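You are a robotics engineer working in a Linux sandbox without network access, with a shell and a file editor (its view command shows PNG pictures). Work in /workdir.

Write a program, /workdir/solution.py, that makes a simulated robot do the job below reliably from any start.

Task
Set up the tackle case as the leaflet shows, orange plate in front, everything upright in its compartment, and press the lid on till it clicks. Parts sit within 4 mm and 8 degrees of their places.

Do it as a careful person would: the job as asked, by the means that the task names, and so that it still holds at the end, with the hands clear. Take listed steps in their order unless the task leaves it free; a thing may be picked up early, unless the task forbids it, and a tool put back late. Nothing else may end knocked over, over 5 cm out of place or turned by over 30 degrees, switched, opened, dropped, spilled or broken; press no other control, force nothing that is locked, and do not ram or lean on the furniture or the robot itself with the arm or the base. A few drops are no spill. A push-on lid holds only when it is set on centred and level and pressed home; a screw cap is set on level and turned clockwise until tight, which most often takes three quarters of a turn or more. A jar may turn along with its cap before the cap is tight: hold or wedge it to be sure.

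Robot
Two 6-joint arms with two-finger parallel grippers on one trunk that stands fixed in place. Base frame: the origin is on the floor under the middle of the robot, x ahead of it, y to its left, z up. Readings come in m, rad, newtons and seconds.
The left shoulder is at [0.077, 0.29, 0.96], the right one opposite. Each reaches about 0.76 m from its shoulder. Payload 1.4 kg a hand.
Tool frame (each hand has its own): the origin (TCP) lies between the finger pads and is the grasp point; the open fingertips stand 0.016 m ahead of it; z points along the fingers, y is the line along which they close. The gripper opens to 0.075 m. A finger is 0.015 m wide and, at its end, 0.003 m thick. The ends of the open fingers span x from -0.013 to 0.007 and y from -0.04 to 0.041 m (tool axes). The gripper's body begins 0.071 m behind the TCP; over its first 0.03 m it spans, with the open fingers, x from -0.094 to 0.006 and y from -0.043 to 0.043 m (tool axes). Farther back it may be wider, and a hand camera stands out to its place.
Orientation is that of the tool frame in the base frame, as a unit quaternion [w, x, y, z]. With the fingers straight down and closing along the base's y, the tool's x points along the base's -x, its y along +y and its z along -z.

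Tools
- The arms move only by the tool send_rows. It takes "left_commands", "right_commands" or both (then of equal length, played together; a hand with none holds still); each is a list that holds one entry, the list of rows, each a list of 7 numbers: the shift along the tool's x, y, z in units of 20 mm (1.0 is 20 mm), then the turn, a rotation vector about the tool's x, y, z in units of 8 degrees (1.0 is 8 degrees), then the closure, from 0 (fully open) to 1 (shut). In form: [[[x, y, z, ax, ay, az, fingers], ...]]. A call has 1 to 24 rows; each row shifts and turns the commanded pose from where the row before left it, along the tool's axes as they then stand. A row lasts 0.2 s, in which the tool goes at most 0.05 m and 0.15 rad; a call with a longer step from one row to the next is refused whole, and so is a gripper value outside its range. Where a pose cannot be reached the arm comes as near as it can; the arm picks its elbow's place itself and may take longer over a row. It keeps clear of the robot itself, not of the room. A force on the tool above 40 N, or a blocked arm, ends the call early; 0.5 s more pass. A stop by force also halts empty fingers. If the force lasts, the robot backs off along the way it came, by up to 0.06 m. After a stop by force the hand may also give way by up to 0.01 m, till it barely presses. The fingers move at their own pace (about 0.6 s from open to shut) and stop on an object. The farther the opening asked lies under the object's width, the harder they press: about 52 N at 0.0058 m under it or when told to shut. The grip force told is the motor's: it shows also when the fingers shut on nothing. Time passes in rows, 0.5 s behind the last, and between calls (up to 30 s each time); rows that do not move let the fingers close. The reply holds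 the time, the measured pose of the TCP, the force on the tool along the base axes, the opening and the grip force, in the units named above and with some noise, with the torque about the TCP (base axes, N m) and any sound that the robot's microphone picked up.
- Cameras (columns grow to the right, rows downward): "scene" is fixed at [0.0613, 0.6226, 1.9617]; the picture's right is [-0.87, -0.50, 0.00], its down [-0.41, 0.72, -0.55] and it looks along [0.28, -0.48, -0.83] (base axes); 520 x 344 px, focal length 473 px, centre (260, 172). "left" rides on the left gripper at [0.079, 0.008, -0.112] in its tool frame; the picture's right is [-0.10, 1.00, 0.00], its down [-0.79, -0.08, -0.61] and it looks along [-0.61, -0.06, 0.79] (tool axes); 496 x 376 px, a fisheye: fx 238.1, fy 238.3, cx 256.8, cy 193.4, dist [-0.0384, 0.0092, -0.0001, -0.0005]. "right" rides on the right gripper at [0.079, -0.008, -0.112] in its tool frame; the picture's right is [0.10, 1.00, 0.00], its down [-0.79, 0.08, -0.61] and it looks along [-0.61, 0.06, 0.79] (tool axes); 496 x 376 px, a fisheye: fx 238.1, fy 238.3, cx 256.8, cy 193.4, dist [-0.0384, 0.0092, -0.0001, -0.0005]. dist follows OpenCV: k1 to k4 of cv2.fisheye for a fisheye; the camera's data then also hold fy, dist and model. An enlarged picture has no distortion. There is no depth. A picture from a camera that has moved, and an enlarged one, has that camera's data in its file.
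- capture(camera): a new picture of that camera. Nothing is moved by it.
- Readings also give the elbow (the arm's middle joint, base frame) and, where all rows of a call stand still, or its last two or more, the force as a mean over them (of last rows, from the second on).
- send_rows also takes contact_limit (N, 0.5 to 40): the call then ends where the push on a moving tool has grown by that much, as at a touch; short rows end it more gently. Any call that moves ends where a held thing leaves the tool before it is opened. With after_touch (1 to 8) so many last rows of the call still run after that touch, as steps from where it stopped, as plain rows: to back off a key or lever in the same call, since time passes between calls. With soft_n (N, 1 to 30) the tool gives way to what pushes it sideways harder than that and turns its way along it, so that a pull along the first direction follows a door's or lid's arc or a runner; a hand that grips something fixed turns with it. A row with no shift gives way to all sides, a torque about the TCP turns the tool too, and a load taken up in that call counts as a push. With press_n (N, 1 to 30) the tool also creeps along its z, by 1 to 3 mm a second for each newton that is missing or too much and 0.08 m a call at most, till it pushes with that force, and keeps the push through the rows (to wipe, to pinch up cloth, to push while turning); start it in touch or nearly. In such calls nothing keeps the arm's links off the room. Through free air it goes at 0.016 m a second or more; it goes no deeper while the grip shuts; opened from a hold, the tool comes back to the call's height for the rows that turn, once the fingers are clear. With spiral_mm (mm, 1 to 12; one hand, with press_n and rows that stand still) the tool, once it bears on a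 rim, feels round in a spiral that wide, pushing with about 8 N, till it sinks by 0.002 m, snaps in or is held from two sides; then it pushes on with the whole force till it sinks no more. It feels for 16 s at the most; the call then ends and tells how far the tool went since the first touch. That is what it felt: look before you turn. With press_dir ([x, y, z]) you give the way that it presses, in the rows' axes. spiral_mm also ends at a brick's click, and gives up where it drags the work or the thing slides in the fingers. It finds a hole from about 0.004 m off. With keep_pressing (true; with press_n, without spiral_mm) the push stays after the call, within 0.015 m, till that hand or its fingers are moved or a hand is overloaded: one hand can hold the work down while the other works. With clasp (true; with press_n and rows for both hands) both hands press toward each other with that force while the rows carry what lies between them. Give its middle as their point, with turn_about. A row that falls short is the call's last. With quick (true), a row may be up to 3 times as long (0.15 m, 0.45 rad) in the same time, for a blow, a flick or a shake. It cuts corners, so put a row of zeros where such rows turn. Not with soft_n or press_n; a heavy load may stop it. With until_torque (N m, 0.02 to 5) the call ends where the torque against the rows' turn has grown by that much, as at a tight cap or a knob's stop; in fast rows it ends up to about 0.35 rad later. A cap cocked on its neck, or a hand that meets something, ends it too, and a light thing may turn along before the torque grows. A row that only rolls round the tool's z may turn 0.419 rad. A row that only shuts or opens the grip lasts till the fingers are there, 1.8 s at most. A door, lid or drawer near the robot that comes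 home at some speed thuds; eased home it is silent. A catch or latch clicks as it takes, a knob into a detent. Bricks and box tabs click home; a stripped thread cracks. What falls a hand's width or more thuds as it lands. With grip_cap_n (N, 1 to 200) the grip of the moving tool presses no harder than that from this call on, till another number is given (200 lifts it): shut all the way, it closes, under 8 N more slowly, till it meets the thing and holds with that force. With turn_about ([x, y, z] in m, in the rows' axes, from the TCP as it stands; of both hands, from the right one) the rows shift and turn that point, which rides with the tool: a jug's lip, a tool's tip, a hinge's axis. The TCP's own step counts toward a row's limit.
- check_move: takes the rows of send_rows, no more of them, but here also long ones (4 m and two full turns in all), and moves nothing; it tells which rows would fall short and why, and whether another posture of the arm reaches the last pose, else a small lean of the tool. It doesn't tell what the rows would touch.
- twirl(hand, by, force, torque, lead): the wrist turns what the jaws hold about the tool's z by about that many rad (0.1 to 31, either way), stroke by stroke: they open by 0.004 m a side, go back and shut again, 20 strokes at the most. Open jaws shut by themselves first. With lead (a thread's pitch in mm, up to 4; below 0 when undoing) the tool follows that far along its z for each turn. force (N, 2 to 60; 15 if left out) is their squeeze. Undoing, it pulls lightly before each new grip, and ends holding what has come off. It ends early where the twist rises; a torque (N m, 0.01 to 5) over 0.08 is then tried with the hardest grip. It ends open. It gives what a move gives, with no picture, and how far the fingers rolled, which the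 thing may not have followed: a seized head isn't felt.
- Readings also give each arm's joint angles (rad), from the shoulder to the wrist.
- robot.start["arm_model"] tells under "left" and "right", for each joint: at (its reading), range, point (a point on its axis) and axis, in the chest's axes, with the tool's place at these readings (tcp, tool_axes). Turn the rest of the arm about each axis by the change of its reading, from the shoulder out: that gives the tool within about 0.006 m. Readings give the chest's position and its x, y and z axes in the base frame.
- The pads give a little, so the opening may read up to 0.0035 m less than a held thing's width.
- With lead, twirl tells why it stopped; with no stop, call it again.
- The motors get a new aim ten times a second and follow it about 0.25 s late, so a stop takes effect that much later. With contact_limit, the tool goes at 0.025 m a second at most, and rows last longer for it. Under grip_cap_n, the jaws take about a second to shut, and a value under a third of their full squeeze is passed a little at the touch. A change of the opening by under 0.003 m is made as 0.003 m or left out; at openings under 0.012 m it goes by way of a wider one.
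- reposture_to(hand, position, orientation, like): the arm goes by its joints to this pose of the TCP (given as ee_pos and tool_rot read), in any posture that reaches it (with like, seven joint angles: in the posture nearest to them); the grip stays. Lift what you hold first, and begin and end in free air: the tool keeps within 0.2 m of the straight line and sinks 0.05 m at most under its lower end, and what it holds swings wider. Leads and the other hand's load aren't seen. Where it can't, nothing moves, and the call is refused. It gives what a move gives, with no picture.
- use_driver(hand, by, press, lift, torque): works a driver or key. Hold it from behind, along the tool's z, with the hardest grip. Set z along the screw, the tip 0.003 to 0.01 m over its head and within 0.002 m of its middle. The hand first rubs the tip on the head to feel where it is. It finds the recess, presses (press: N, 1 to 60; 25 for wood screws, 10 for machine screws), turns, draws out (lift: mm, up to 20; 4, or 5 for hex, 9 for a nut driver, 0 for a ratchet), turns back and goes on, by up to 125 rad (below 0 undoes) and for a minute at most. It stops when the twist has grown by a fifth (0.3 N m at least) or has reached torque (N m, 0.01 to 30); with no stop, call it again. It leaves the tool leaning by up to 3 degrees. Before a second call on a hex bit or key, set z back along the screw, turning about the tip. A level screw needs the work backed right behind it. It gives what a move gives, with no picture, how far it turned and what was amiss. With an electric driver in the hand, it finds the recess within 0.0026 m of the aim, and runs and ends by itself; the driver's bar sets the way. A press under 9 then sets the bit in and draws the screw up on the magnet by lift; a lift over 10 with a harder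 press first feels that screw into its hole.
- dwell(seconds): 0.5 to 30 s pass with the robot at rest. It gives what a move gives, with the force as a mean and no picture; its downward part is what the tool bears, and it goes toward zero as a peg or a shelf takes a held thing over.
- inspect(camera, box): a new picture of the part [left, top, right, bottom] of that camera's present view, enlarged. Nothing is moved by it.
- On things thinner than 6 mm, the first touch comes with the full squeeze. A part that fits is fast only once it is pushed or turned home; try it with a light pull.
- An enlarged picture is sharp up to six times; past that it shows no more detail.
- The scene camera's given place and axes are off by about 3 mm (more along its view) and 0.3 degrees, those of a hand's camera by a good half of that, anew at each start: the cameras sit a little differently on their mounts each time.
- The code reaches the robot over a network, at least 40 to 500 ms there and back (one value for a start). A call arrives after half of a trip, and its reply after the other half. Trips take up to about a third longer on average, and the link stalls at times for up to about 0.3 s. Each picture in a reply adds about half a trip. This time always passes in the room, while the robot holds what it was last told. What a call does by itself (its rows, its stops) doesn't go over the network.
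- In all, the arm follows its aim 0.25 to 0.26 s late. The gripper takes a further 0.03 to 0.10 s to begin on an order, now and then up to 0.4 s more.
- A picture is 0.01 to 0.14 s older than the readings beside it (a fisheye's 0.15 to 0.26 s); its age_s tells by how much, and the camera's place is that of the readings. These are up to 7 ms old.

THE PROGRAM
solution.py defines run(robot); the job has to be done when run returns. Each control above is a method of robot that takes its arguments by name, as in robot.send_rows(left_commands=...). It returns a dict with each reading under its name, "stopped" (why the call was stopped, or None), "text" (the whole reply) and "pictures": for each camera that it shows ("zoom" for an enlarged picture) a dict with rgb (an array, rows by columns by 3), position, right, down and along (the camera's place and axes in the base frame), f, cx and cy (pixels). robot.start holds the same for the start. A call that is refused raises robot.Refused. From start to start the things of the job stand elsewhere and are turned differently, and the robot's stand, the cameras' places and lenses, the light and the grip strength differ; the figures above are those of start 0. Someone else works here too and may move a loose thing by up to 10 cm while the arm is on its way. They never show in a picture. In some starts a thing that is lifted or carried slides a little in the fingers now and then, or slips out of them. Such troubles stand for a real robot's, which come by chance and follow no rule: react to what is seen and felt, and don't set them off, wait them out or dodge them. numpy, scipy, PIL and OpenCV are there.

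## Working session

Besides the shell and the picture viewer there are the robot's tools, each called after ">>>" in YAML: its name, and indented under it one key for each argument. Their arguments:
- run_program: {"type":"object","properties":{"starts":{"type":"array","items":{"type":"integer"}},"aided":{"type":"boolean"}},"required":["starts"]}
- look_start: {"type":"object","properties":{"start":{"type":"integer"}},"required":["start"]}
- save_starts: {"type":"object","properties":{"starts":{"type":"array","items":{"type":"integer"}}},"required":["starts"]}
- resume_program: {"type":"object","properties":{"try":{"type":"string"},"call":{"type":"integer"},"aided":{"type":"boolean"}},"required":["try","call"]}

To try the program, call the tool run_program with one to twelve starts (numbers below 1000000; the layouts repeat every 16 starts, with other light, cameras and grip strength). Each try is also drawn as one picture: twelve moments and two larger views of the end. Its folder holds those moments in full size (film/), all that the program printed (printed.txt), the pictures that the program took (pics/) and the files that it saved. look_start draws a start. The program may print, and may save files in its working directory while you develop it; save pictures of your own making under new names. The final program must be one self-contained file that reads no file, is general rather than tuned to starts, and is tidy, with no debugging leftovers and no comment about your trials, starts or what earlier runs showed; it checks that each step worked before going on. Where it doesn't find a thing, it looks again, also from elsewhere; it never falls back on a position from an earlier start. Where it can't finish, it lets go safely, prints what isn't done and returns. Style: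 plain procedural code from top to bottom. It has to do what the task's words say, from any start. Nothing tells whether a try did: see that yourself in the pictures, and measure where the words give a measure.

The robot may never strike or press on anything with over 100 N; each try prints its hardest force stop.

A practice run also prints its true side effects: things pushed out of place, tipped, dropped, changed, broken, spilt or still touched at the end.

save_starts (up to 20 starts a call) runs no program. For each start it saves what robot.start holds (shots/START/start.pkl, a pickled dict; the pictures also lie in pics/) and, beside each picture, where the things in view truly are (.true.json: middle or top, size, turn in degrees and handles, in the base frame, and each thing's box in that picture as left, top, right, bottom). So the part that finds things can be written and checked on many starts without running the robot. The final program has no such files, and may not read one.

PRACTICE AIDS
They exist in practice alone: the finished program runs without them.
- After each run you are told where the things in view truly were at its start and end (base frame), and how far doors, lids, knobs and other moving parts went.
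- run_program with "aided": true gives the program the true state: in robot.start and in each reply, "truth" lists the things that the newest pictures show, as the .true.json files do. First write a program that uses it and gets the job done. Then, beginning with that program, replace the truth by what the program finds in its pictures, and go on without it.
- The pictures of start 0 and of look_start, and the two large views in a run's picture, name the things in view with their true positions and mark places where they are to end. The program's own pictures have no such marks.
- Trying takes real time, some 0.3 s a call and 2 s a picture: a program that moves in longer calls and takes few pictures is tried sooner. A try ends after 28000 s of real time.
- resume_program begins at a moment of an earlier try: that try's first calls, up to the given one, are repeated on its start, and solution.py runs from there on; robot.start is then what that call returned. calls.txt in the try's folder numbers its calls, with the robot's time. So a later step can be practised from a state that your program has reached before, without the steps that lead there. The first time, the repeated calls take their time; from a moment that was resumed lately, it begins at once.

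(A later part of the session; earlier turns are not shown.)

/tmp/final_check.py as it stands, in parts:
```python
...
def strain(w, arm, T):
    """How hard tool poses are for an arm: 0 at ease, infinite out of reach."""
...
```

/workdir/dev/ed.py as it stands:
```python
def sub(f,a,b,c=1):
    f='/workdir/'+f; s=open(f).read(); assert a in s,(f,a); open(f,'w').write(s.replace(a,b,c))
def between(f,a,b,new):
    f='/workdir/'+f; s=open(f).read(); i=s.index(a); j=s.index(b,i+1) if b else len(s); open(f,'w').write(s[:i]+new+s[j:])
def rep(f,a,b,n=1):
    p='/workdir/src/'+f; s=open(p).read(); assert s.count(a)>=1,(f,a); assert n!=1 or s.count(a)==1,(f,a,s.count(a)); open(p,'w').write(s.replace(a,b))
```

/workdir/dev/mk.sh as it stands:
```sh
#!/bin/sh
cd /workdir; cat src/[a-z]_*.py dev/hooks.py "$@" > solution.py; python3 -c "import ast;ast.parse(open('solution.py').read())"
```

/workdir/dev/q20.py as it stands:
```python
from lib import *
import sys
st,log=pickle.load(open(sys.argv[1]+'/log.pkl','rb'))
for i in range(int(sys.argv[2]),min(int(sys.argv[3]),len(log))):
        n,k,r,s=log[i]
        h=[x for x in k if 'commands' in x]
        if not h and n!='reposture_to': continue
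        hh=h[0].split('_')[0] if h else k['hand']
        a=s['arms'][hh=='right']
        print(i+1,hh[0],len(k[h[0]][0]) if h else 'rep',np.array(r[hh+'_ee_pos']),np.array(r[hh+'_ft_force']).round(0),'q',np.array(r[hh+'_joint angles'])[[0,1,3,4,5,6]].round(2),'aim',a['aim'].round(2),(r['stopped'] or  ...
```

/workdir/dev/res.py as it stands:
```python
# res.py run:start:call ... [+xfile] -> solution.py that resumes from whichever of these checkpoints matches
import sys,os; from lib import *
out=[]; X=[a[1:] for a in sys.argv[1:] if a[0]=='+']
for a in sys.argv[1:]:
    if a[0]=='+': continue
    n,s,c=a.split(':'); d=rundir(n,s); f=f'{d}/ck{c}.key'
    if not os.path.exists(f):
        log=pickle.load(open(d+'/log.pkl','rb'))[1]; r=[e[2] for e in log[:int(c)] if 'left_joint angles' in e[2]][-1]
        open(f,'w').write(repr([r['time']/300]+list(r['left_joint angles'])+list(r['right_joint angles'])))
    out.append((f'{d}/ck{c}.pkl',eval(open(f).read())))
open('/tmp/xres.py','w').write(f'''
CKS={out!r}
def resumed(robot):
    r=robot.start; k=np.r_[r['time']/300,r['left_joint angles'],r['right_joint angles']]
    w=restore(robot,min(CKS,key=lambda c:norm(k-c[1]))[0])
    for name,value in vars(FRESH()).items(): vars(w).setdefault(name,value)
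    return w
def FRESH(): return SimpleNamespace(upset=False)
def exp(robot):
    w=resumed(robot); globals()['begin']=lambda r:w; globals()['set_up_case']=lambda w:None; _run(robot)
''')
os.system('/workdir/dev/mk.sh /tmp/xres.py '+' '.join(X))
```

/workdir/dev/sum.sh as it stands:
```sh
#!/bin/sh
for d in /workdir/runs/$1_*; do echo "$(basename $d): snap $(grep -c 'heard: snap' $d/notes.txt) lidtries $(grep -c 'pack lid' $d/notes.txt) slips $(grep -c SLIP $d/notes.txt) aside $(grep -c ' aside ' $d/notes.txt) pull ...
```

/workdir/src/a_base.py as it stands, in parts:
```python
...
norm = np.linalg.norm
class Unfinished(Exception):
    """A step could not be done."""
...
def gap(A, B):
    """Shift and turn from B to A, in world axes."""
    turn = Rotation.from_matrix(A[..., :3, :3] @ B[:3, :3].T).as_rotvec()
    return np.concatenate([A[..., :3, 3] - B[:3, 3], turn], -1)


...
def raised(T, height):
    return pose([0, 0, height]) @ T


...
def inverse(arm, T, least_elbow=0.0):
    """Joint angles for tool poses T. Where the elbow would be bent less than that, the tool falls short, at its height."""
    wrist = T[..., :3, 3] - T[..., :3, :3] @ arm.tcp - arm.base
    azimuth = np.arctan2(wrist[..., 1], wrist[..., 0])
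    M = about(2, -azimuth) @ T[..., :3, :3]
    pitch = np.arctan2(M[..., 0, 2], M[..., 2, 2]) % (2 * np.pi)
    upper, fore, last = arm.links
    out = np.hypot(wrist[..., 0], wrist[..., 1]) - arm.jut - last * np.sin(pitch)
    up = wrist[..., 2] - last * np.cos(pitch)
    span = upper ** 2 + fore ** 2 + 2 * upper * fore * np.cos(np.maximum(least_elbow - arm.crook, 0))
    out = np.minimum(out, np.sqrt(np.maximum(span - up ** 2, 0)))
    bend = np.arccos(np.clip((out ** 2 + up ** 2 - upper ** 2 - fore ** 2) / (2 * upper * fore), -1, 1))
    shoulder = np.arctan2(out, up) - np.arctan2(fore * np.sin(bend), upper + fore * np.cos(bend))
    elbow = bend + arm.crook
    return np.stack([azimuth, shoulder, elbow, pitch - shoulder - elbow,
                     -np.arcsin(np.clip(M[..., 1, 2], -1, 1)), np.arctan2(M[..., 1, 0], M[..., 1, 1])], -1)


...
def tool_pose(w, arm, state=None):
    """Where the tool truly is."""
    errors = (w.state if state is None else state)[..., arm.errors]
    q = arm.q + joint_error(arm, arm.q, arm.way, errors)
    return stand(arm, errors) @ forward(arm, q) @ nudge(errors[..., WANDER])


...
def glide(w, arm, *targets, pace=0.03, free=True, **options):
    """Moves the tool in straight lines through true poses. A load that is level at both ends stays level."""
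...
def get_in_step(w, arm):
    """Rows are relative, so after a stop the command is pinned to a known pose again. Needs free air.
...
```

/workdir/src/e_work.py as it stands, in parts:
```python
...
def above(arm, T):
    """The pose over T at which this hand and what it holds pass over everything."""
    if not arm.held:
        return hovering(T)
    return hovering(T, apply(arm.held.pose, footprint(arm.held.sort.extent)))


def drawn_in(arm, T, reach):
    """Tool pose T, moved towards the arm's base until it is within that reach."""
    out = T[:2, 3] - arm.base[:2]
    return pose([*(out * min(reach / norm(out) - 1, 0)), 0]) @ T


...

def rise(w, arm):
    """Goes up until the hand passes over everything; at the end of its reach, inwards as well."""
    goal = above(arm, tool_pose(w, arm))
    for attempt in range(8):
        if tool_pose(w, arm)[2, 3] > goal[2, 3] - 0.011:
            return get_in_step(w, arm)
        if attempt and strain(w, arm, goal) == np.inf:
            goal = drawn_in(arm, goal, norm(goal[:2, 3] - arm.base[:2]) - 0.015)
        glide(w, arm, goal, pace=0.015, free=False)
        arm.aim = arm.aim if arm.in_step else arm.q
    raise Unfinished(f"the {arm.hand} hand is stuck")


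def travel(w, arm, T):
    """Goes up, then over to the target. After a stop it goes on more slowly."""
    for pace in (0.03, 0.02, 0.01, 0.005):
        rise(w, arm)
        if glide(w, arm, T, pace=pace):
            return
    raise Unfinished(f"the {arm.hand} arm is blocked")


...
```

```bash
cd /workdir/dev; python3 - <<'E'
from ed import *
between('src/e_work.py','def rise(w, arm):','def travel(','''def rise(w, arm):
    """Goes up until the hand passes over everything, aiming past its sag; at the end of its reach, inwards as well."""
    aim = above(arm, tool_pose(w, arm))
    for attempt in range(9):
        short = gap(above(arm, tool_pose(w, arm)), tool_pose(w, arm))[2]
        if short < 0.011:
            return get_in_step(w, arm)
        if attempt:
            aim = raised(aim, min(short - 0.005, 0.01))
            aim = drawn_in(arm, aim, norm(aim[:2, 3] - arm.base[:2]) - 0.015 * (strain(w, arm, aim) > 3))
        glide(w, arm, aim, pace=0.015, free=False)
        arm.aim = arm.aim if arm.in_step else arm.q
    raise Unfinished(f"the {arm.hand} hand is stuck")


''')
rep('a_base.py','"""Joint angles for tool poses T. Where the elbow would be bent less than that, the tool falls short, at its height."""','"""Joint angles for tool poses T. Rather than bend the elbow less than that, the tool falls short at its height."""')
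E
python3 res.py 67:154:829 67:160:727; ls ../runs/067_start154/ck* | tail -3; for s in 156 158; do grep -n -B3 -A6 'SLIP\|STOP' ../runs/067_start$s/notes.txt | cut -c1-150; echo; done
```

```text
../runs/067_start154/ck791.pkl
../runs/067_start154/ck829.key
../runs/067_start154/ck829.pkl
142-459 measure 0.94 0.8 0.95
143-462 sunk [ -1.2   3.2  -2.7 -12.    1.4  -1.6]
144-463 width 0.0204
145:463 STOP stopped in row 8 (right hand): the held thing left the tool; the commanded pose is now the measured one
146:464 SLIP [ 0.395 -0.672  0.078]
147-474 closer [('gold lure', np.float64(0.95))]
148-474 pack gold lure ('right', array([ 0.387, -0.676]), np.float64(1.7), 20)
149-480 measure 0 0.82 0
150-484 closer [('gold lure', np.float64(0.96))]
151-484 pack gold lure ('right', array([ 0.457, -0.637]), np.float64(1.7), 20)
152-488 measure 0.94 0.82 0.95

147-460 width 0.0202
148-466 measure 0.91 0.61 0.97
149-466 grip [-1.6 -0.  -1.3  0.6  0.7 12.7]
150:467 STOP stopped in row 5 (left hand): the held thing left the tool; the commanded pose is now the measured one
151:468 SLIP [0.497 0.118 0.049]
152-482 closer [('gold lure', np.float64(0.99))]
153-482 pack gold lure ('left', array([0.498, 0.119]), np.float64(4.5), 15)
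154-489 measure 0.86 0.85 0.96
155-492 measure 0.92 0.84 0.96
156-495 sunk [-1.2 -1.2 -3.3  0.5  0.7 -2.5]
157-496 width 0.0207
--
277-827 measure 0.8 1 0.75
278-830 sunk [-0.2 -0.2  0.   2.1  4.5  2. ]
279-831 width 0.0239
280:831 STOP stopped in row 7 (left hand): the held thing left the tool; the commanded pose is now the measured one
281:832 SLIP [0.5   0.392 0.079]
282-842 closer [('pink weight', np.float64(0.6))]
283-842 pack pink weight ('left', array([0.491, 0.391]), np.float64(0.5), 20)
284-847 measure 0.85 1 0.57
285-850 measure 0.82 1 0.74
286-853 sunk [ 0.4 -0.3 -0.5  2.  -2.8  3.7]
287-854 width 0.0247
```

>>> resume_program:
  try: "runs/067_start154"
  call: 829

```text
start 154: the program ran to its end; ended at 1403 s after 73 calls; force stops 0; side effects: none; picture: runs/068_start154/film.png
truly, at the start (base frame, m): tackle case middle [0.573, -0.01, 0.761], turned -83.0 degrees; divider middle [0.38, -0.18, 0.766], turned -86.0 degrees; divider middle [0.382, -0.216, 0.766], turned -86.0 degrees; divider middle [0.384, -0.252, 0.766], turned -86.0 degrees; divider middle [0.387, -0.288, 0.766], turned -86.0 degrees; divider middle [0.389, -0.324, 0.766], turned -86.0 degrees; divider middle [0.392, -0.36, 0.766], turned -86.0 degrees; gold jigging lure middle [0.454, 0.419, 0.748], turned -89.0 degrees; teal jigging lure middle [0.647, 0.286, 0.748], turned -85.0 degrees; green bait pot middle [0.391, 0.175, 0.752], turned 57.0 degrees; blue line spool middle [0.513, 0.348, 0.749], turned -23.0 degrees; blue line spool middle [0.412, -0.014, 0.749], turned 86.0 degrees; black bait pot middle [0.39, 0.078, 0.752], turned -172.0 degrees; red bobber middle [0.511, 0.189, 0.757], turned 62.0 degrees; yellow bobber middle [0.459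, 0.245, 0.757], turned -88.0 degrees; pink depth weight middle [0.595, 0.26, 0.755], turned 11.0 degrees
truly, at the end (base frame, m): tackle case middle [0.429, 0.055, 0.761], turned -91.0 degrees; divider middle [0.492, 0.054, 0.762], turned -91.0 degrees; divider middle [0.369, -0.013, 0.762], turned -91.0 degrees; divider middle [0.43, -0.013, 0.762], turned -91.0 degrees; divider middle [0.371, 0.124, 0.762], turned -91.0 degrees; divider middle [0.37, 0.056, 0.762], turned -91.0 degrees; divider middle [0.432, 0.123, 0.762], turned -91.0 degrees; gold jigging lure middle [0.49, 0.123, 0.752], turned -91.0 degrees; teal jigging lure middle [0.491, -0.016, 0.752], turned -91.0 degrees; green bait pot middle [0.432, 0.158, 0.756], turned 71.0 degrees; blue line spool middle [0.431, 0.087, 0.753], turned -40.0 degrees; blue line spool middle [0.43, 0.024, 0.753], turned 54.0 degrees; black bait pot middle [0.429, -0.048, 0.756], turned -144.0 degrees; red bobber middle [0.372, 0.159, 0.761], turned 60.0 degrees; yellow bobber middle [0.371, 0.09, 0.761], turned -89.0 degrees; pink depth weight middle [0.37, 0.022, 0.759], turned 11.0 degrees
```

>>> resume_program:
  try: "runs/067_start160"
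  call: 727

```text
start 160: the program ran to its end; ended at 1373 s after 35 calls; force stops 0; side effects: none; picture: runs/069_start160/film.png
truly, at the start (base frame, m): tackle case middle [0.569, -0.122, 0.761], turned -84.0 degrees; divider middle [0.369, -0.329, 0.766], turned -89.0 degrees; divider middle [0.37, -0.365, 0.766], turned -89.0 degrees; divider middle [0.37, -0.401, 0.766], turned -89.0 degrees; divider middle [0.371, -0.437, 0.766], turned -89.0 degrees; divider middle [0.371, -0.473, 0.766], turned -89.0 degrees; divider middle [0.372, -0.509, 0.766], turned -89.0 degrees; gold jigging lure middle [0.381, 0.325, 0.748], turned 135.0 degrees; teal jigging lure middle [0.329, -0.002, 0.748], turned -88.0 degrees; green bait pot middle [0.472, 0.097, 0.752], turned 74.0 degrees; blue line spool middle [0.506, 0.224, 0.749], turned 178.0 degrees; blue line spool middle [0.414, -0.159, 0.749], turned -84.0 degrees; black bait pot middle [0.435, 0.166, 0.752], turned -60.0 degrees; red bobber middle [0.326, -0.161, 0.757], turned -110.0 degrees; yellow bobber middle [0.612, 0.193, 0.757], turned 51.0 degrees; pink depth weight middle [0.636, 0.101, 0.755], turned 165.0 degrees
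truly, at the end (base frame, m): tackle case middle [0.455, -0.017, 0.761], turned -90.0 degrees; divider middle [0.395, -0.085, 0.762], turned -91.0 degrees; divider middle [0.396, 0.051, 0.762], turned -90.0 degrees; divider middle [0.395, -0.017, 0.762], turned -90.0 degrees; divider middle [0.457, 0.051, 0.762], turned -90.0 degrees; divider middle [0.456, -0.086, 0.762], turned -90.0 degrees; divider middle [0.517, -0.018, 0.762], turned -90.0 degrees; gold jigging lure middle [0.517, 0.05, 0.752], turned -90.0 degrees; teal jigging lure middle [0.515, -0.088, 0.752], turned -91.0 degrees; green bait pot middle [0.457, 0.086, 0.756], turned 88.0 degrees; blue line spool middle [0.457, 0.015, 0.753], turned 177.0 degrees; blue line spool middle [0.457, -0.049, 0.753], turned -71.0 degrees; black bait pot middle [0.455, -0.121, 0.756], turned -135.0 degrees; red bobber middle [0.395, 0.086, 0.761], turned -110.0 degrees; yellow bobber middle [0.395, 0.017, 0.761], turned 66.0 degrees; pink depth weight middle [0.395, -0.052, 0.759], turned 89.0 degrees
```

```bash
cd /workdir; cat runs/068_start154/notes.txt | cut -c1-120; echo; echo; cat runs/069_start160/notes.txt | cut -c1-120; echo; cd dev; python3 q20.py ../runs/069_start160 10 18;  python3 q20.py ../runs/068_start154 12 20; cat ../runs/067_start158/notes.txt | tail -42 | cut -c1-120
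```

```text
0 CK 829
0 pack lid None
0 aside lid [ 0.753 -0.395] ('right', array([ 0.51 , -0.549]), np.float64(2.5))
6 measure 1 0.67 1
9 measure 0.97 0.66 0.83
12 sunk [ 1.2 -0.5 -0.1 -2.3  8.7  2.2]
13 width 0.0137
23 measure 0.79 0.4 1
23 grip [ 2.3 -0.3 -0.1  1.6  0.8 13.7]
29 laid [ 0.3 -0.6  1.1 -1.6  1.4 -1.9]
32 up 0.032 [-23.3  -4.  -11.3]
34 pack lid ('right', array([ 0.498, -0.55 ]), np.float64(0.0), 15)
38 measure 0.99 0.79 1
38 pack lid ('right', array([ 0.513, -0.55 ]), np.float64(0.1), 20)
42 measure 1 0.76 1
45 measure 1 0.76 1
48 sunk [-2.4 -1.1 -1.7  2.2 -8.9 -5.6]
49 width 0.0137
55 measure 1 0.49 0.83
55 grip [ 0.1  0.2  0.  -0.1 -0.1 -2. ]
60 over [ 0.6  0.4 17.2  4.9 -2.6  2. ]
61 lid [-0.5 -0.9  4.8 -4.3  7.4  1.7]
62 lid [ 0.3 -0.3  0.1  1.5  1.2  0.7]
63 pressed [ 0.5  0.1 -2.7  7.7 -2.7 -3.8]
63 TEXT heard: snap
64 pressed [ 0.7  0.4 -6.5  8.5 -2.  -7.6]
68 up 0.034 [-4.9 -3.8 -3.2]
71 CK 900


0 CK 727
0 pack lid ('right', array([ 0.631, -0.494]), np.float64(4.2), 30)
4 measure 1 0.74 1
7 measure 0.99 0.73 1
10 sunk [-1.6 -0.2 -1.   3.5 -4.3 -3.6]
11 width 0.0137
18 measure 0.97 0.47 0.89
18 grip [ 0.2 -0.6 -1.2  0.   0.  -1.5]
23 over [ -1.2  -0.6  13.2 -13.1  -1.7  -4.4]
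24 lid [ -0.8  -0.3   5.7 -14.8   2.7  -4.9]
25 lid [ 0.   0.5  0.6 -5.8 -9.1 -4.4]
26 pressed [  0.4   1.6  -4.2  -5.4 -15.   -5.2]
26 TEXT heard: snap
27 pressed [-0.7  3.3 -7.8  4.2 -7.3 -3.6]
31 up 0.034 [-7.8 -5.6 -4.9]
33 CK 760

11 r 4 [ 0.641 -0.5    0.781] [ 7. -3.  4.] q [-0.34  1.24  0.73  0.59  1.51 -0.07] aim [-0.34  1.28  0.69  0.61 -0.06 -0.07]  
12 r 9 [ 0.634 -0.499  0.831] [-5.  2. -2.] q [-0.34  1.2   0.59  0.79  1.52 -0.07] aim [-0.34  1.25  0.5   0.83 -0.06 -0.07]  
13 r 8 [ 0.619 -0.494  0.837] [ 8. -4. -1.] q [-0.35  1.09  0.78  0.73  1.51 -0.07] aim [-0.35  1.08  0.75  0.72 -0.06 -0.06]  
14 r 19 [ 0.49  -0.45   0.856] [ 4. -0. -2.] q [-0.35  0.48  1.78  0.35  1.51 -0.06] aim [-0.36  0.47  1.77  0.33 -0.07 -0.06]  
15 r 14 [ 0.464 -0.187  0.841] [-2. -0. -2.] q [ 0.19  0.43  1.91  0.34  1.23 -0.57] aim [ 0.54  0.74  1.42  0.65 -0.49 -0.96]  
16 r 14 [ 0.453 -0.013  0.833] [-5. -3. -1.] q [ 0.54  0.74  1.44  0.65  1.1  -0.95] aim [ 0.54  0.74  1.42  0.65 -0.49 -0.96]  
13 r 4 [ 0.739 -0.393  0.778] [-3.  1.  2.] q [-0.11  1.3   0.84  0.04  1.72  0.1 ] aim [-0.11  1.31  0.84  0.03  0.15  0.1 ]  
14 r 8 [ 0.731 -0.391  0.821] [-1. -1. -3.] q [-0.1   1.21  0.81  0.21  1.72  0.1 ] aim [-0.11  1.17  0.8   0.19  0.15  0.1 ]  
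15 r 5 [ 0.73  -0.391  0.829] [-2. -0. -3.] q [-0.1   1.2   0.79  0.25  1.72  0.1 ] aim [-0.1   1.16  0.78  0.22  0.15  0.1 ]  
16 r 6 [ 0.732 -0.393  0.841] [-1.  0. -4.] q [-0.11  1.19  0.78  0.26  1.72  0.1 ] aim [-0.1   1.15  0.76  0.23  0.16  0.1 ]  
17 r 14 [ 0.566 -0.37   0.84 ] [ 6.  0. -3.] q [-0.09  0.55  1.97 -0.27  1.73  0.11] aim [-0.08  0.27  2.33 -0.44  0.18  0.11]  
18 r 13 [ 0.492 -0.359  0.849] [ 3. -0. -3.] q [-0.08  0.3   2.32 -0.4   1.74  0.11] aim [-0.08  0.27  2.33 -0.44  0.18  0.11]  
19 r 12 [ 0.487 -0.554  0.827] [-2.  3. -1.] q [-0.66  0.58  1.95 -0.21  1.07 -0.46] aim [-0.67  0.58  1.93 -0.22 -0.51 -0.47]  
932 measure 0.9 1 1
932 in place black pot [-1.1  0.4 -0.7  0.   0.  -0. ] None
936 measure 0.96 1 0.96
936 in place red bobber [ 1.5 -0.3  0.1 -0.   0.  -0. ] None
939 measure 0.98 1 0.98
939 in place yellow bobber [-0.201 -0.432  0.19   0.     0.    -0.   ] None
942 measure 0.99 1 0.95
942 in place pink weight [-1.4  0.6 -0.6 -0.  -0.   0. ] None
946 measure 0.83 1 0.91
946 in place purple weight [-1.7 -0.7 -0.6 -0.  -0.  -0. ] None
946 pack lid ('right', array([ 0.554, -0.513]), np.float64(0.6), 25)
952 measure 1 0.74 1
955 measure 1 0.73 1
958 sunk [-0.4 -0.2 -0.   0.1 -1.5  1.8]
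959 width 0.0137
966 measure 1 0.48 0.84
966 grip [ -1.1   0.5   0.4   0.1   0.1 -18.2]
971 over [ -1.1  -1.5  10.9 -10.6   7.2  -2.7]
973 over [-0.9 -0.8 12.6 -6.4  5.5 -2. ]
974 lid [ 1.4  1.   9.9  2.4 -5.6 -2.1]
975 lid [ 0.9  0.5  4.4 -2.7  0.2 -4.1]
976 pressed [ 1.2  2.4  0.7  4.7  4.1 -6.8]
977 pressed [ 1.1  4.7 -2.2 22.8 16.3 -7.9]
978 pressed [  7.6  13.6   3.9  36.3  -1.8 -56.7]
982 up 0.034 [-9.  -0.6 -8.6]
984 pack lid ('right', array([0.442, 0.074]), np.float64(0.2), 20)
988 measure 0.97 0.72 0.98
991 measure 0.99 0.75 1
994 sunk [ 0.7 -0.7  2.8 -6.3  2.6  6.4]
995 width 0.0137
1001 measure 0.87 0.47 0.86
1001 grip [  1.3   0.9   0.6   0.    0.1 -21.6]
1006 over [ 1.4  0.9 15.2  5.2 -3.   1.8]
1008 over [-1.1 -1.1 14.3 -1.5  6.5  2. ]
1010 over [ 0.3 -0.1 14.2  3.2 -0.4  1. ]
1011 lid [ 0.2 -0.1  7.4  1.9  0.9  1. ]
1012 lid [ 0.1 -0.2  6.8  1.2  1.7  1. ]
1013 pressed [0.5 0.2 4.7 1.9 0.9 1. ]
1013 TEXT heard: snap
1014 pressed [  0.9   1.9  -5.2   7.    5.6 -12.2]
1018 up 0.034 [-2.8 -2.8 -0.8]
1021 CK 1021
```

```bash
cd /workdir; dev/mk.sh
```

```text
(no output)
```

>>> run_program:
  starts: [162,163,164,165,166,167,168,169]

```text
start 162: the program ran to its end; ended at 1528 s after 917 calls; force stops 0; side effects: none; picture: runs/070_start162/film.png
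truly, at the start (base frame, m): tackle case middle [0.616, 0.066, 0.761], turned 79.0 degrees; divider middle [0.381, -0.216, 0.766], turned -91.0 degrees; divider middle [0.381, -0.252, 0.766], turned -91.0 degrees; divider middle [0.381, -0.288, 0.766], turned -91.0 degrees; divider middle [0.381, -0.324, 0.766], turned -91.0 degrees; divider middle [0.38, -0.36, 0.766], turned -91.0 degrees; divider middle [0.38, -0.396, 0.766], turned -91.0 degrees; gold jigging lure middle [0.385, 0.222, 0.748], turned 55.0 degrees; teal jigging lure middle [0.596, 0.436, 0.748], turned 96.0 degrees; green bait pot middle [0.508, 0.334, 0.752], turned 43.0 degrees; blue line spool middle [0.595, 0.349, 0.749], turned -36.0 degrees; blue line spool middle [0.443, -0.081, 0.749], turned -113.0 degrees; black bait pot middle [0.42, 0.314, 0.752], turned 3.0 degrees; red bobber middle [0.397, 0.059, 0.757], turned -71.0 degrees; yellow bobber middle [0.454, 0.215, 0.757], turned 148.0 degrees; pink depth weight middle [0.773, 0.246, 0.755], turned -65.0 degrees
truly, at the end (base frame, m): tackle case middle [0.429, 0.066, 0.761], turned -88.0 degrees; divider middle [0.491, 0.068, 0.762], turned -88.0 degrees; divider middle [0.368, 0.133, 0.762], turned -88.0 degrees; divider middle [0.371, -0.004, 0.762], turned -88.0 degrees; divider middle [0.369, 0.065, 0.762], turned -88.0 degrees; divider middle [0.432, -0.002, 0.762], turned -88.0 degrees; divider middle [0.428, 0.135, 0.762], turned -88.0 degrees; gold jigging lure middle [0.488, 0.136, 0.752], turned -88.0 degrees; teal jigging lure middle [0.493, 0.0, 0.752], turned -88.0 degrees; green bait pot middle [0.428, 0.168, 0.756], turned 29.0 degrees; blue line spool middle [0.431, 0.097, 0.753], turned -49.0 degrees; blue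 line spool middle [0.431, 0.035, 0.753], turned -157.0 degrees; black bait pot middle [0.433, -0.036, 0.756], turned -9.0 degrees; red bobber middle [0.365, 0.17, 0.761], turned -24.0 degrees; yellow bobber middle [0.369, 0.099, 0.761], turned 165.0 degrees; pink depth weight middle [0.821, 0.357, 0.752], turned 100.0 degrees
Stopped: the pink weight could not be put in its place. Not in place: pink weight, purple weight, lid

start 163: the program ran to its end; ended at 1377 s after 788 calls; force stops 0; side effects: none; picture: runs/070_start163/film.png
truly, at the start (base frame, m): tackle case middle [0.569, -0.124, 0.761], turned -87.0 degrees; divider middle [0.337, -0.305, 0.766], turned -76.0 degrees; divider middle [0.346, -0.34, 0.766], turned -76.0 degrees; divider middle [0.355, -0.375, 0.766], turned -76.0 degrees; divider middle [0.364, -0.41, 0.766], turned -76.0 degrees; divider middle [0.372, -0.445, 0.766], turned -76.0 degrees; divider middle [0.381, -0.48, 0.766], turned -76.0 degrees; gold jigging lure middle [0.404, -0.073, 0.748], turned 125.0 degrees; teal jigging lure middle [0.347, 0.108, 0.748], turned 177.0 degrees; green bait pot middle [0.424, 0.009, 0.752], turned -102.0 degrees; blue line spool middle [0.551, 0.256, 0.749], turned 94.0 degrees; blue line spool middle [0.412, -0.172, 0.749], turned -170.0 degrees; black bait pot middle [0.311, 0.184, 0.752], turned -89.0 degrees; red bobber middle [0.617, 0.09, 0.757], turned -150.0 degrees; yellow bobber middle [0.515, 0.127, 0.757], turned -99.0 degrees; pink depth weight middle [0.709, 0.181, 0.755], turned 81.0 degrees
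truly, at the end (base frame, m): tackle case middle [0.438, -0.075, 0.761], turned -91.0 degrees; divider middle [0.378, -0.074, 0.762], turned -91.0 degrees; divider middle [0.377, -0.142, 0.762], turned -91.0 degrees; divider middle [0.438, -0.143, 0.762], turned -91.0 degrees; divider middle [0.441, -0.006, 0.762], turned -91.0 degrees; divider middle [0.379, -0.005, 0.762], turned -91.0 degrees; divider middle [0.501, -0.075, 0.762], turned -91.0 degrees; gold jigging lure middle [0.5, -0.007, 0.752], turned -91.0 degrees; teal jigging lure middle [0.499, -0.145, 0.752], turned -91.0 degrees; green bait pot middle [0.44, 0.029, 0.756], turned -74.0 degrees; blue line spool middle [0.44, -0.107, 0.753], turned 93.0 degrees; blue line spool middle [0.442, -0.042, 0.753], turned 174.0 degrees; black bait pot middle [0.438, -0.178, 0.756], turned -150.0 degrees; red bobber middle [0.38, 0.029, 0.761], turned -136.0 degrees; yellow bobber middle [0.379, -0.039, 0.761], turned -85.0 degrees; pink depth weight middle [0.378, -0.108, 0.759], turned 140.0 degrees

start 164: the program ran to its end; ended at 1577 s after 851 calls; force stops 0; side effects: none; picture: runs/070_start164/film.png
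truly, at the start (base frame, m): tackle case middle [0.607, 0.048, 0.761], turned -89.0 degrees; divider middle [0.463, -0.227, 0.766], turned -88.0 degrees; divider middle [0.464, -0.263, 0.766], turned -88.0 degrees; divider middle [0.465, -0.299, 0.766], turned -88.0 degrees; divider middle [0.467, -0.335, 0.766], turned -88.0 degrees; divider middle [0.468, -0.371, 0.766], turned -88.0 degrees; divider middle [0.469, -0.407, 0.766], turned -88.0 degrees; gold jigging lure middle [0.692, 0.258, 0.748], turned 73.0 degrees; teal jigging lure middle [0.471, 0.366, 0.748], turned -129.0 degrees; green bait pot middle [0.435, 0.211, 0.752], turned 50.0 degrees; blue line spool middle [0.708, 0.486, 0.749], turned 67.0 degrees; blue line spool middle [0.435, -0.095, 0.749], turned 62.0 degrees; black bait pot middle [0.782, 0.318, 0.752], turned 156.0 degrees; red bobber middle [0.54, 0.265, 0.757], turned -66.0 degrees; yellow bobber middle [0.756, 0.389, 0.757], turned 6.0 degrees; pink depth weight middle [0.553, 0.338, 0.755], turned -39.0 degrees
truly, at the end (base frame, m): tackle case middle [0.468, 0.039, 0.761], turned -82.0 degrees; divider middle [0.399, 0.098, 0.762], turned -82.0 degrees; divider middle [0.409, 0.03, 0.762], turned -82.0 degrees; divider middle [0.459, 0.108, 0.762], turned -82.0 degrees; divider middle [0.418, -0.037, 0.762], turned -82.0 degrees; divider middle [0.478, -0.029, 0.762], turned -82.0 degrees; divider middle [0.53, 0.048, 0.762], turned -82.0 degrees; gold jigging lure middle [0.521, 0.115, 0.752], turned -83.0 degrees; teal jigging lure middle [0.54, -0.021, 0.752], turned -83.0 degrees; green bait pot middle [0.454, 0.141, 0.756], turned 51.0 degrees; blue line spool middle [0.474, 0.008, 0.753], turned 60.0 degrees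; blue line spool middle [0.464, 0.07, 0.753], turned 55.0 degrees; black bait pot middle [0.482, -0.064, 0.756], turned 150.0 degrees; red bobber middle [0.395, 0.133, 0.761], turned -58.0 degrees; yellow bobber middle [0.404, 0.065, 0.761], turned 15.0 degrees; pink depth weight middle [0.413, -0.002, 0.759], turned -32.0 degrees

start 165: the program ran to its end; ended at 1420 s after 908 calls; force stops 0; side effects: none; picture: runs/070_start165/film.png
truly, at the start (base frame, m): tackle case middle [0.55, -0.027, 0.761], turned -93.0 degrees; divider middle [0.37, -0.3, 0.766], turned -90.0 degrees; divider middle [0.37, -0.336, 0.766], turned -90.0 degrees; divider middle [0.37, -0.372, 0.766], turned -90.0 degrees; divider middle [0.37, -0.408, 0.766], turned -90.0 degrees; divider middle [0.37, -0.444, 0.766], turned -90.0 degrees; divider middle [0.37, -0.48, 0.766], turned -90.0 degrees; gold jigging lure middle [0.732, 0.192, 0.748], turned 174.0 degrees; teal jigging lure middle [0.373, 0.132, 0.748], turned -150.0 degrees; green bait pot middle [0.4, 0.018, 0.752], turned -116.0 degrees; blue line spool middle [0.43, 0.358, 0.749], turned -168.0 degrees; blue line spool middle [0.362, -0.198, 0.749], turned -180.0 degrees; black bait pot middle [0.519, 0.335, 0.752], turned -29.0 degrees; red bobber middle [0.308, -0.36, 0.757], turned 5.0 degrees; yellow bobber middle [0.551, 0.241, 0.757], turned -88.0 degrees; pink depth weight middle [0.607, 0.185, 0.755], turned 61.0 degrees
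truly, at the end (base frame, m): tackle case middle [0.441, -0.01, 0.761], turned -89.0 degrees; divider middle [0.384, -0.08, 0.762], turned -89.0 degrees; divider middle [0.381, -0.012, 0.762], turned -89.0 degrees; divider middle [0.503, -0.009, 0.762], turned -89.0 degrees; divider middle [0.441, 0.058, 0.762], turned -89.0 degrees; divider middle [0.444, -0.079, 0.762], turned -89.0 degrees; divider middle [0.38, 0.056, 0.762], turned -89.0 degrees; gold jigging lure middle [0.501, 0.058, 0.752], turned -89.0 degrees; teal jigging lure middle [0.506, -0.078, 0.752], turned -89.0 degrees; green bait pot middle [0.439, 0.092, 0.756], turned -115.0 degrees; blue line spool middle [0.443, 0.022, 0.753], turned 176.0 degrees; blue line spool middle [0.443, -0.043, 0.753], turned 122.0 degrees; black bait pot middle [0.445, -0.114, 0.756], turned -29.0 degrees; red bobber middle [0.379, 0.091, 0.761], turned 96.0 degrees; yellow bobber middle [0.383, 0.023, 0.761], turned -84.0 degrees; pink depth weight middle [0.383, -0.046, 0.759], turned 78.0 degrees

start 166: the program ran to its end; ended at 1542 s after 939 calls; force stops 0; side effects: none; picture: runs/070_start166/film.png
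truly, at the start (base frame, m): tackle case middle [0.544, -0.104, 0.761], turned -90.0 degrees; divider middle [0.345, -0.329, 0.766], turned -84.0 degrees; divider middle [0.348, -0.365, 0.766], turned -84.0 degrees; divider middle [0.352, -0.401, 0.766], turned -84.0 degrees; divider middle [0.356, -0.437, 0.766], turned -84.0 degrees; divider middle [0.359, -0.472, 0.766], turned -84.0 degrees; divider middle [0.363, -0.508, 0.766], turned -84.0 degrees; gold jigging lure middle [0.581, 0.333, 0.748], turned 44.0 degrees; teal jigging lure middle [0.399, -0.065, 0.748], turned 83.0 degrees; green bait pot middle [0.59, 0.155, 0.752], turned -113.0 degrees; blue line spool middle [0.414, 0.18, 0.749], turned 137.0 degrees; blue line spool middle [0.31, -0.238, 0.749], turned 169.0 degrees; black bait pot middle [0.406, -0.179, 0.752], turned -73.0 degrees; red bobber middle [0.366, 0.11, 0.757], turned -96.0 degrees; yellow bobber middle [0.393, 0.042, 0.757], turned -89.0 degrees; pink depth weight middle [0.734, 0.142, 0.755], turned -55.0 degrees
truly, at the end (base frame, m): tackle case middle [0.433, -0.058, 0.761], turned -91.0 degrees; divider middle [0.372, -0.126, 0.762], turned -91.0 degrees; divider middle [0.374, -0.057, 0.762], turned -91.0 degrees; divider middle [0.435, 0.01, 0.762], turned -91.0 degrees; divider middle [0.433, -0.126, 0.762], turned -91.0 degrees; divider middle [0.495, -0.059, 0.762], turned -91.0 degrees; divider middle [0.374, 0.011, 0.762], turned -91.0 degrees; gold jigging lure middle [0.497, 0.009, 0.752], turned -91.0 degrees; teal jigging lure middle [0.494, -0.129, 0.752], turned -91.0 degrees; green bait pot middle [0.434, 0.045, 0.756], turned -99.0 degrees; blue line spool middle [0.435, -0.027, 0.753], turned 151.0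 degrees; blue line spool middle [0.435, -0.09, 0.753], turned 62.0 degrees; black bait pot middle [0.432, -0.162, 0.756], turned -89.0 degrees; red bobber middle [0.375, 0.047, 0.761], turned -68.0 degrees; yellow bobber middle [0.376, -0.022, 0.761], turned -136.0 degrees; pink depth weight middle [0.372, -0.091, 0.759], turned -87.0 degrees

start 167: the program ran to its end; ended at 1551 s after 938 calls; force stops 0; side effects: none; picture: runs/070_start167/film.png
truly, at the start (base frame, m): tackle case middle [0.662, 0.055, 0.761], turned -91.0 degrees; divider middle [0.492, -0.081, 0.766], turned -93.0 degrees; divider middle [0.49, -0.117, 0.766], turned -93.0 degrees; divider middle [0.488, -0.153, 0.766], turned -93.0 degrees; divider middle [0.486, -0.189, 0.766], turned -93.0 degrees; divider middle [0.484, -0.225, 0.766], turned -93.0 degrees; divider middle [0.482, -0.26, 0.766], turned -93.0 degrees; gold jigging lure middle [0.649, 0.415, 0.748], turned -112.0 degrees; teal jigging lure middle [0.491, 0.403, 0.748], turned -75.0 degrees; green bait pot middle [0.468, 0.246, 0.752], turned -30.0 degrees; blue line spool middle [0.644, 0.301, 0.749], turned -180.0 degrees; blue line spool middle [0.474, 0.18, 0.749], turned 92.0 degrees; black bait pot middle [0.426, 0.101, 0.752], turned -119.0 degrees; red bobber middle [0.531, 0.048, 0.757], turned -87.0 degrees; yellow bobber middle [0.473, 0.021, 0.757], turned 137.0 degrees; pink depth weight middle [0.757, 0.36, 0.755], turned -11.0 degrees
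truly, at the end (base frame, m): tackle case middle [0.477, 0.097, 0.761], turned -89.0 degrees; divider middle [0.54, 0.098, 0.762], turned -89.0 degrees; divider middle [0.479, 0.165, 0.762], turned -89.0 degrees; divider middle [0.48, 0.028, 0.762], turned -89.0 degrees; divider middle [0.417, 0.164, 0.762], turned -89.0 degrees; divider middle [0.419, 0.027, 0.762], turned -89.0 degrees; divider middle [0.418, 0.096, 0.762], turned -89.0 degrees; gold jigging lure middle [0.54, 0.166, 0.752], turned -89.0 degrees; teal jigging lure middle [0.541, 0.027, 0.752], turned -89.0 degrees; green bait pot middle [0.477, 0.2, 0.756], turned -30.0 degrees; blue line spool middle [0.479, 0.065, 0.753], turned -179.0 degrees; blue line spool middle [0.478, 0.129, 0.753], turned 92.0 degrees; black bait pot middle [0.48, -0.005, 0.756], turned -164.0 degrees; red bobber middle [0.417, 0.199, 0.761], turned -86.0 degrees; yellow bobber middle [0.417, 0.132, 0.761], turned 123.0 degrees; pink depth weight middle [0.418, 0.062, 0.759], turned -22.0 degrees

start 168: the program ran to its end; ended at 1900 s after 1058 calls; force stops 0; side effects: none; picture: runs/070_start168/film.png
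truly, at the start (base frame, m): tackle case middle [0.574, 0.047, 0.761], turned -86.0 degrees; divider middle [0.423, -0.224, 0.766], turned -90.0 degrees; divider middle [0.423, -0.26, 0.766], turned -90.0 degrees; divider middle [0.422, -0.296, 0.766], turned -90.0 degrees; divider middle [0.422, -0.332, 0.766], turned -90.0 degrees; divider middle [0.422, -0.368, 0.766], turned -90.0 degrees; divider middle [0.422, -0.404, 0.766], turned -90.0 degrees; gold jigging lure middle [0.726, 0.476, 0.748], turned 139.0 degrees; teal jigging lure middle [0.387, 0.245, 0.748], turned 72.0 degrees; green bait pot middle [0.42, 0.076, 0.752], turned 112.0 degrees; blue line spool middle [0.699, 0.288, 0.749], turned 148.0 degrees; blue line spool middle [0.422, -0.069, 0.749], turned 157.0 degrees; black bait pot middle [0.503, 0.402, 0.752], turned -4.0 degrees; red bobber middle [0.445, -0.162, 0.757], turned -60.0 degrees; yellow bobber middle [0.427, 0.367, 0.757], turned -153.0 degrees; pink depth weight middle [0.716, 0.153, 0.755], turned 18.0 degrees
truly, at the end (base frame, m): tackle case middle [0.43, 0.037, 0.761], turned -90.0 degrees; divider middle [0.372, -0.032, 0.762], turned -90.0 degrees; divider middle [0.493, 0.037, 0.762], turned -90.0 degrees; divider middle [0.37, 0.105, 0.762], turned -90.0 degrees; divider middle [0.431, 0.105, 0.762], turned -90.0 degrees; divider middle [0.432, -0.031, 0.762], turned -90.0 degrees; divider middle [0.371, 0.036, 0.762], turned -90.0 degrees; gold jigging lure middle [0.491, 0.107, 0.752], turned -90.0 degrees; teal jigging lure middle [0.492, -0.033, 0.752], turned -89.0 degrees; green bait pot middle [0.43, 0.14, 0.756], turned -158.0 degrees; blue line spool middle [0.432, 0.005, 0.753], turned -165.0 degrees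; blue line spool middle [0.431, 0.069, 0.753], turned 129.0 degrees; black bait pot middle [0.433, -0.068, 0.756], turned 27.0 degrees; red bobber middle [0.369, 0.139, 0.761], turned -120.0 degrees; yellow bobber middle [0.37, 0.071, 0.761], turned -106.0 degrees; pink depth weight middle [0.371, 0.001, 0.759], turned -57.0 degrees

start 169: the program ran to its end; ended at 1449 s after 869 calls; force stops 0; side effects: none; picture: runs/070_start169/film.png
truly, at the start (base frame, m): tackle case middle [0.563, -0.063, 0.761], turned 98.0 degrees; divider middle [0.428, -0.272, 0.766], turned -94.0 degrees; divider middle [0.425, -0.308, 0.766], turned -94.0 degrees; divider middle [0.422, -0.344, 0.766], turned -94.0 degrees; divider middle [0.42, -0.38, 0.766], turned -94.0 degrees; divider middle [0.417, -0.416, 0.766], turned -94.0 degrees; divider middle [0.414, -0.452, 0.766], turned -94.0 degrees; gold jigging lure middle [0.729, 0.24, 0.748], turned -27.0 degrees; teal jigging lure middle [0.612, 0.133, 0.748], turned 178.0 degrees; green bait pot middle [0.581, 0.321, 0.752], turned 98.0 degrees; blue line spool middle [0.444, 0.367, 0.749], turned 95.0 degrees; blue line spool middle [0.387, -0.121, 0.749], turned 88.0 degrees; black bait pot middle [0.595, 0.201, 0.752], turned 66.0 degrees; red bobber middle [0.384, -0.008, 0.757], turned 1.0 degrees; yellow bobber middle [0.503, 0.212, 0.757], turned 87.0 degrees; pink depth weight middle [0.453, 0.144, 0.755], turned 19.0 degrees
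truly, at the end (base frame, m): tackle case middle [0.438, 0.018, 0.761], turned -93.0 degrees; divider middle [0.501, 0.015, 0.762], turned -93.0 degrees; divider middle [0.443, 0.086, 0.762], turned -93.0 degrees; divider middle [0.437, -0.05, 0.762], turned -93.0 degrees; divider middle [0.375, -0.047, 0.762], turned -93.0 degrees; divider middle [0.383, 0.09, 0.762], turned -93.0 degrees; divider middle [0.379, 0.022, 0.762], turned -93.0 degrees; gold jigging lure middle [0.504, 0.083, 0.752], turned -93.0 degrees; teal jigging lure middle [0.496, -0.055, 0.752], turned -93.0 degrees; green bait pot middle [0.446, 0.122, 0.756], turned 95.0 degrees; blue line spool middle [0.443, 0.05, 0.753], turned 76.0 degrees; blue line spool middle [0.438, -0.014, 0.753], turned 56.0 degrees; black bait pot middle [0.434, -0.086, 0.756], turned 78.0 degrees; red bobber middle [0.385, 0.124, 0.761], turned 43.0 degrees; yellow bobber middle [0.381, 0.055, 0.761], turned 99.0 degrees; pink depth weight middle [0.377, -0.013, 0.759], turned 45.0 degrees
```

```bash
cd /workdir; dev/sum.sh 070; grep -n -m1 'pink' runs/070_start162/notes.txt; awk '/pack pink/{f=1} f' runs/070_start162/notes.txt | head -70 | cut -c1-160
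```

```text
070_start162: snap 0 lidtries 0 slips 2 aside 27 pull 0 packs 22 stops 2 moved 0 heard: 
070_start163: snap 1 lidtries 1 slips 0 aside 6 pull 0 packs 19 stops 0 moved 0 heard:       1 heard: snap 
070_start164: snap 1 lidtries 1 slips 0 aside 9 pull 0 packs 23 stops 0 moved 0 heard:       1 heard: snap 
070_start165: snap 1 lidtries 1 slips 0 aside 3 pull 0 packs 23 stops 0 moved 0 heard:       1 heard: snap 
070_start166: snap 1 lidtries 2 slips 0 aside 6 pull 0 packs 23 stops 0 moved 0 heard:       1 heard: snap 
070_start167: snap 1 lidtries 5 slips 0 aside 9 pull 1 packs 23 stops 0 moved 0 heard:       1 heard: snap 
070_start168: snap 1 lidtries 1 slips 2 aside 6 pull 0 packs 23 stops 2 moved 0 heard:       1 heard: snap 
070_start169: snap 1 lidtries 2 slips 0 aside 7 pull 0 packs 20 stops 0 moved 0 heard:       1 heard: snap 
273:782 pack pink weight None
782 pack pink weight None
782 aside pink weight [0.766 0.25 ] ('left', array([0.51 , 0.309]), np.float64(5.3))
786 measure 0.79 1 1
789 measure 0.85 1 1
792 sunk [ -6.4  -0.3  -1.    2.3 -14.6  -7.4]
792 pack pink weight None
792 aside pink weight [0.769 0.25 ] ('left', array([0.51 , 0.339]), np.float64(6.0))
797 measure 0.79 1 1
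800 measure 0.85 1 1
803 sunk [ 4.4  0.2  0.7  2.7 19.1 -3. ]
804 width 0.024
804 STOP stopped in row 7 (left hand): the held thing left the tool; the commanded pose is now the measured one
805 SLIP [0.764 0.249 0.076]
815 closer [('pink weight', np.float64(0.81))]
815 pack pink weight None
815 aside pink weight [0.772 0.262] ('left', array([0.42 , 0.339]), np.float64(7.3))
820 measure 0.8 1 1
823 measure 0.87 1 1
826 sunk [ -3.8  -0.1  -0.9   0.3 -13.3   1.3]
827 width 0.0228
829 STOP stopped in row 16 (left hand): the held thing left the tool; the commanded pose is now the measured one
830 SLIP [0.555 0.313 0.078]
840 closer [('pink weight at 116, 0', np.float64(0.85))]
840 right pink weight at 116, 0 [0.825 0.361] -166 None
840 right pink weight at 116, 0 [0.825 0.361] -166 None
840 right pink weight at 116, 0 [0.825 0.361] -166 None
840 aside pink weight at 116, 0 [0.825 0.361] None
844 closer [('pink weight at 116, 0', np.float64(0.85))]
844 right pink weight at 116, 0 [0.827 0.361] -166 None
844 right pink weight at 116, 0 [0.827 0.361] -166 None
844 right pink weight at 116, 0 [0.827 0.361] -166 None
844 aside pink weight at 116, 0 [0.827 0.361] None
848 closer [('pink weight at 116, 0', np.float64(0.85))]
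848 right pink weight at 116, 0 [0.825 0.361] -167 None
848 right pink weight at 116, 0 [0.825 0.361] -167 None
848 right pink weight at 116, 0 [0.825 0.361] -167 None
848 aside pink weight at 116, 0 [0.825 0.361] None
852 closer [('pink weight at 116, 0', np.float64(0.83))]
852 right pink weight at 116, 0 [0.828 0.362] -168 None
852 right pink weight at 116, 0 [0.828 0.362] -168 None
852 right pink weight at 116, 0 [0.828 0.362] -168 None
852 aside pink weight at 116, 0 [0.828 0.362] None
856 closer [('pink weight at 116, 0', np.float64(0.85))]
856 right pink weight at 116, 0 [0.825 0.361] -164 None
856 right pink weight at 116, 0 [0.825 0.361] -164 None
856 right pink weight at 116, 0 [0.825 0.361] -164 None
856 aside pink weight at 116, 0 [0.825 0.361] None
860 closer [('pink weight at 116, 0', np.float64(0.86))]
860 right pink weight at 116, 0 [0.827 0.361] -164 None
860 right pink weight at 116, 0 [0.827 0.361] -164 None
860 right pink weight at 116, 0 [0.827 0.361] -164 None
860 aside pink weight at 116, 0 [0.827 0.361] None
864 closer [('pink weight at 116, 0', np.float64(0.81))]
864 right pink weight at 116, 0 [0.826 0.362] -171 None
864 right pink weight at 116, 0 [0.826 0.362] -171 None
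864 right pink weight at 116, 0 [0.826 0.362] -171 None
864 aside pink weight at 116, 0 [0.826 0.362] None
868 closer [('pink weight at 116, 0', np.float64(0.87))]
868 right pink weight at 116, 0 [0.827 0.361] -165 None
868 right pink weight at 116, 0 [0.827 0.361] -165 None
868 right pink weight at 116, 0 [0.827 0.361] -165 None
868 aside pink weight at 116, 0 [0.827 0.361] None
872 closer [('pink weight at 116, 0', np.float64(0.85))]
872 right pink weight at 116, 0 [0.828 0.362] -169 None
872 right pink weight at 116, 0 [0.828 0.362] -169 None
872 right pink weight at 116, 0 [0.828 0.362] -169 None
872 aside pink weight at 116, 0 [0.828 0.362] None
876 closer [('pink weight at 116, 0', np.float64(0.85))]
876 right pink weight at 116, 0 [0.825 0.362] -170 None
876 right pink weight at 116, 0 [0.825 0.362] -170 None
```

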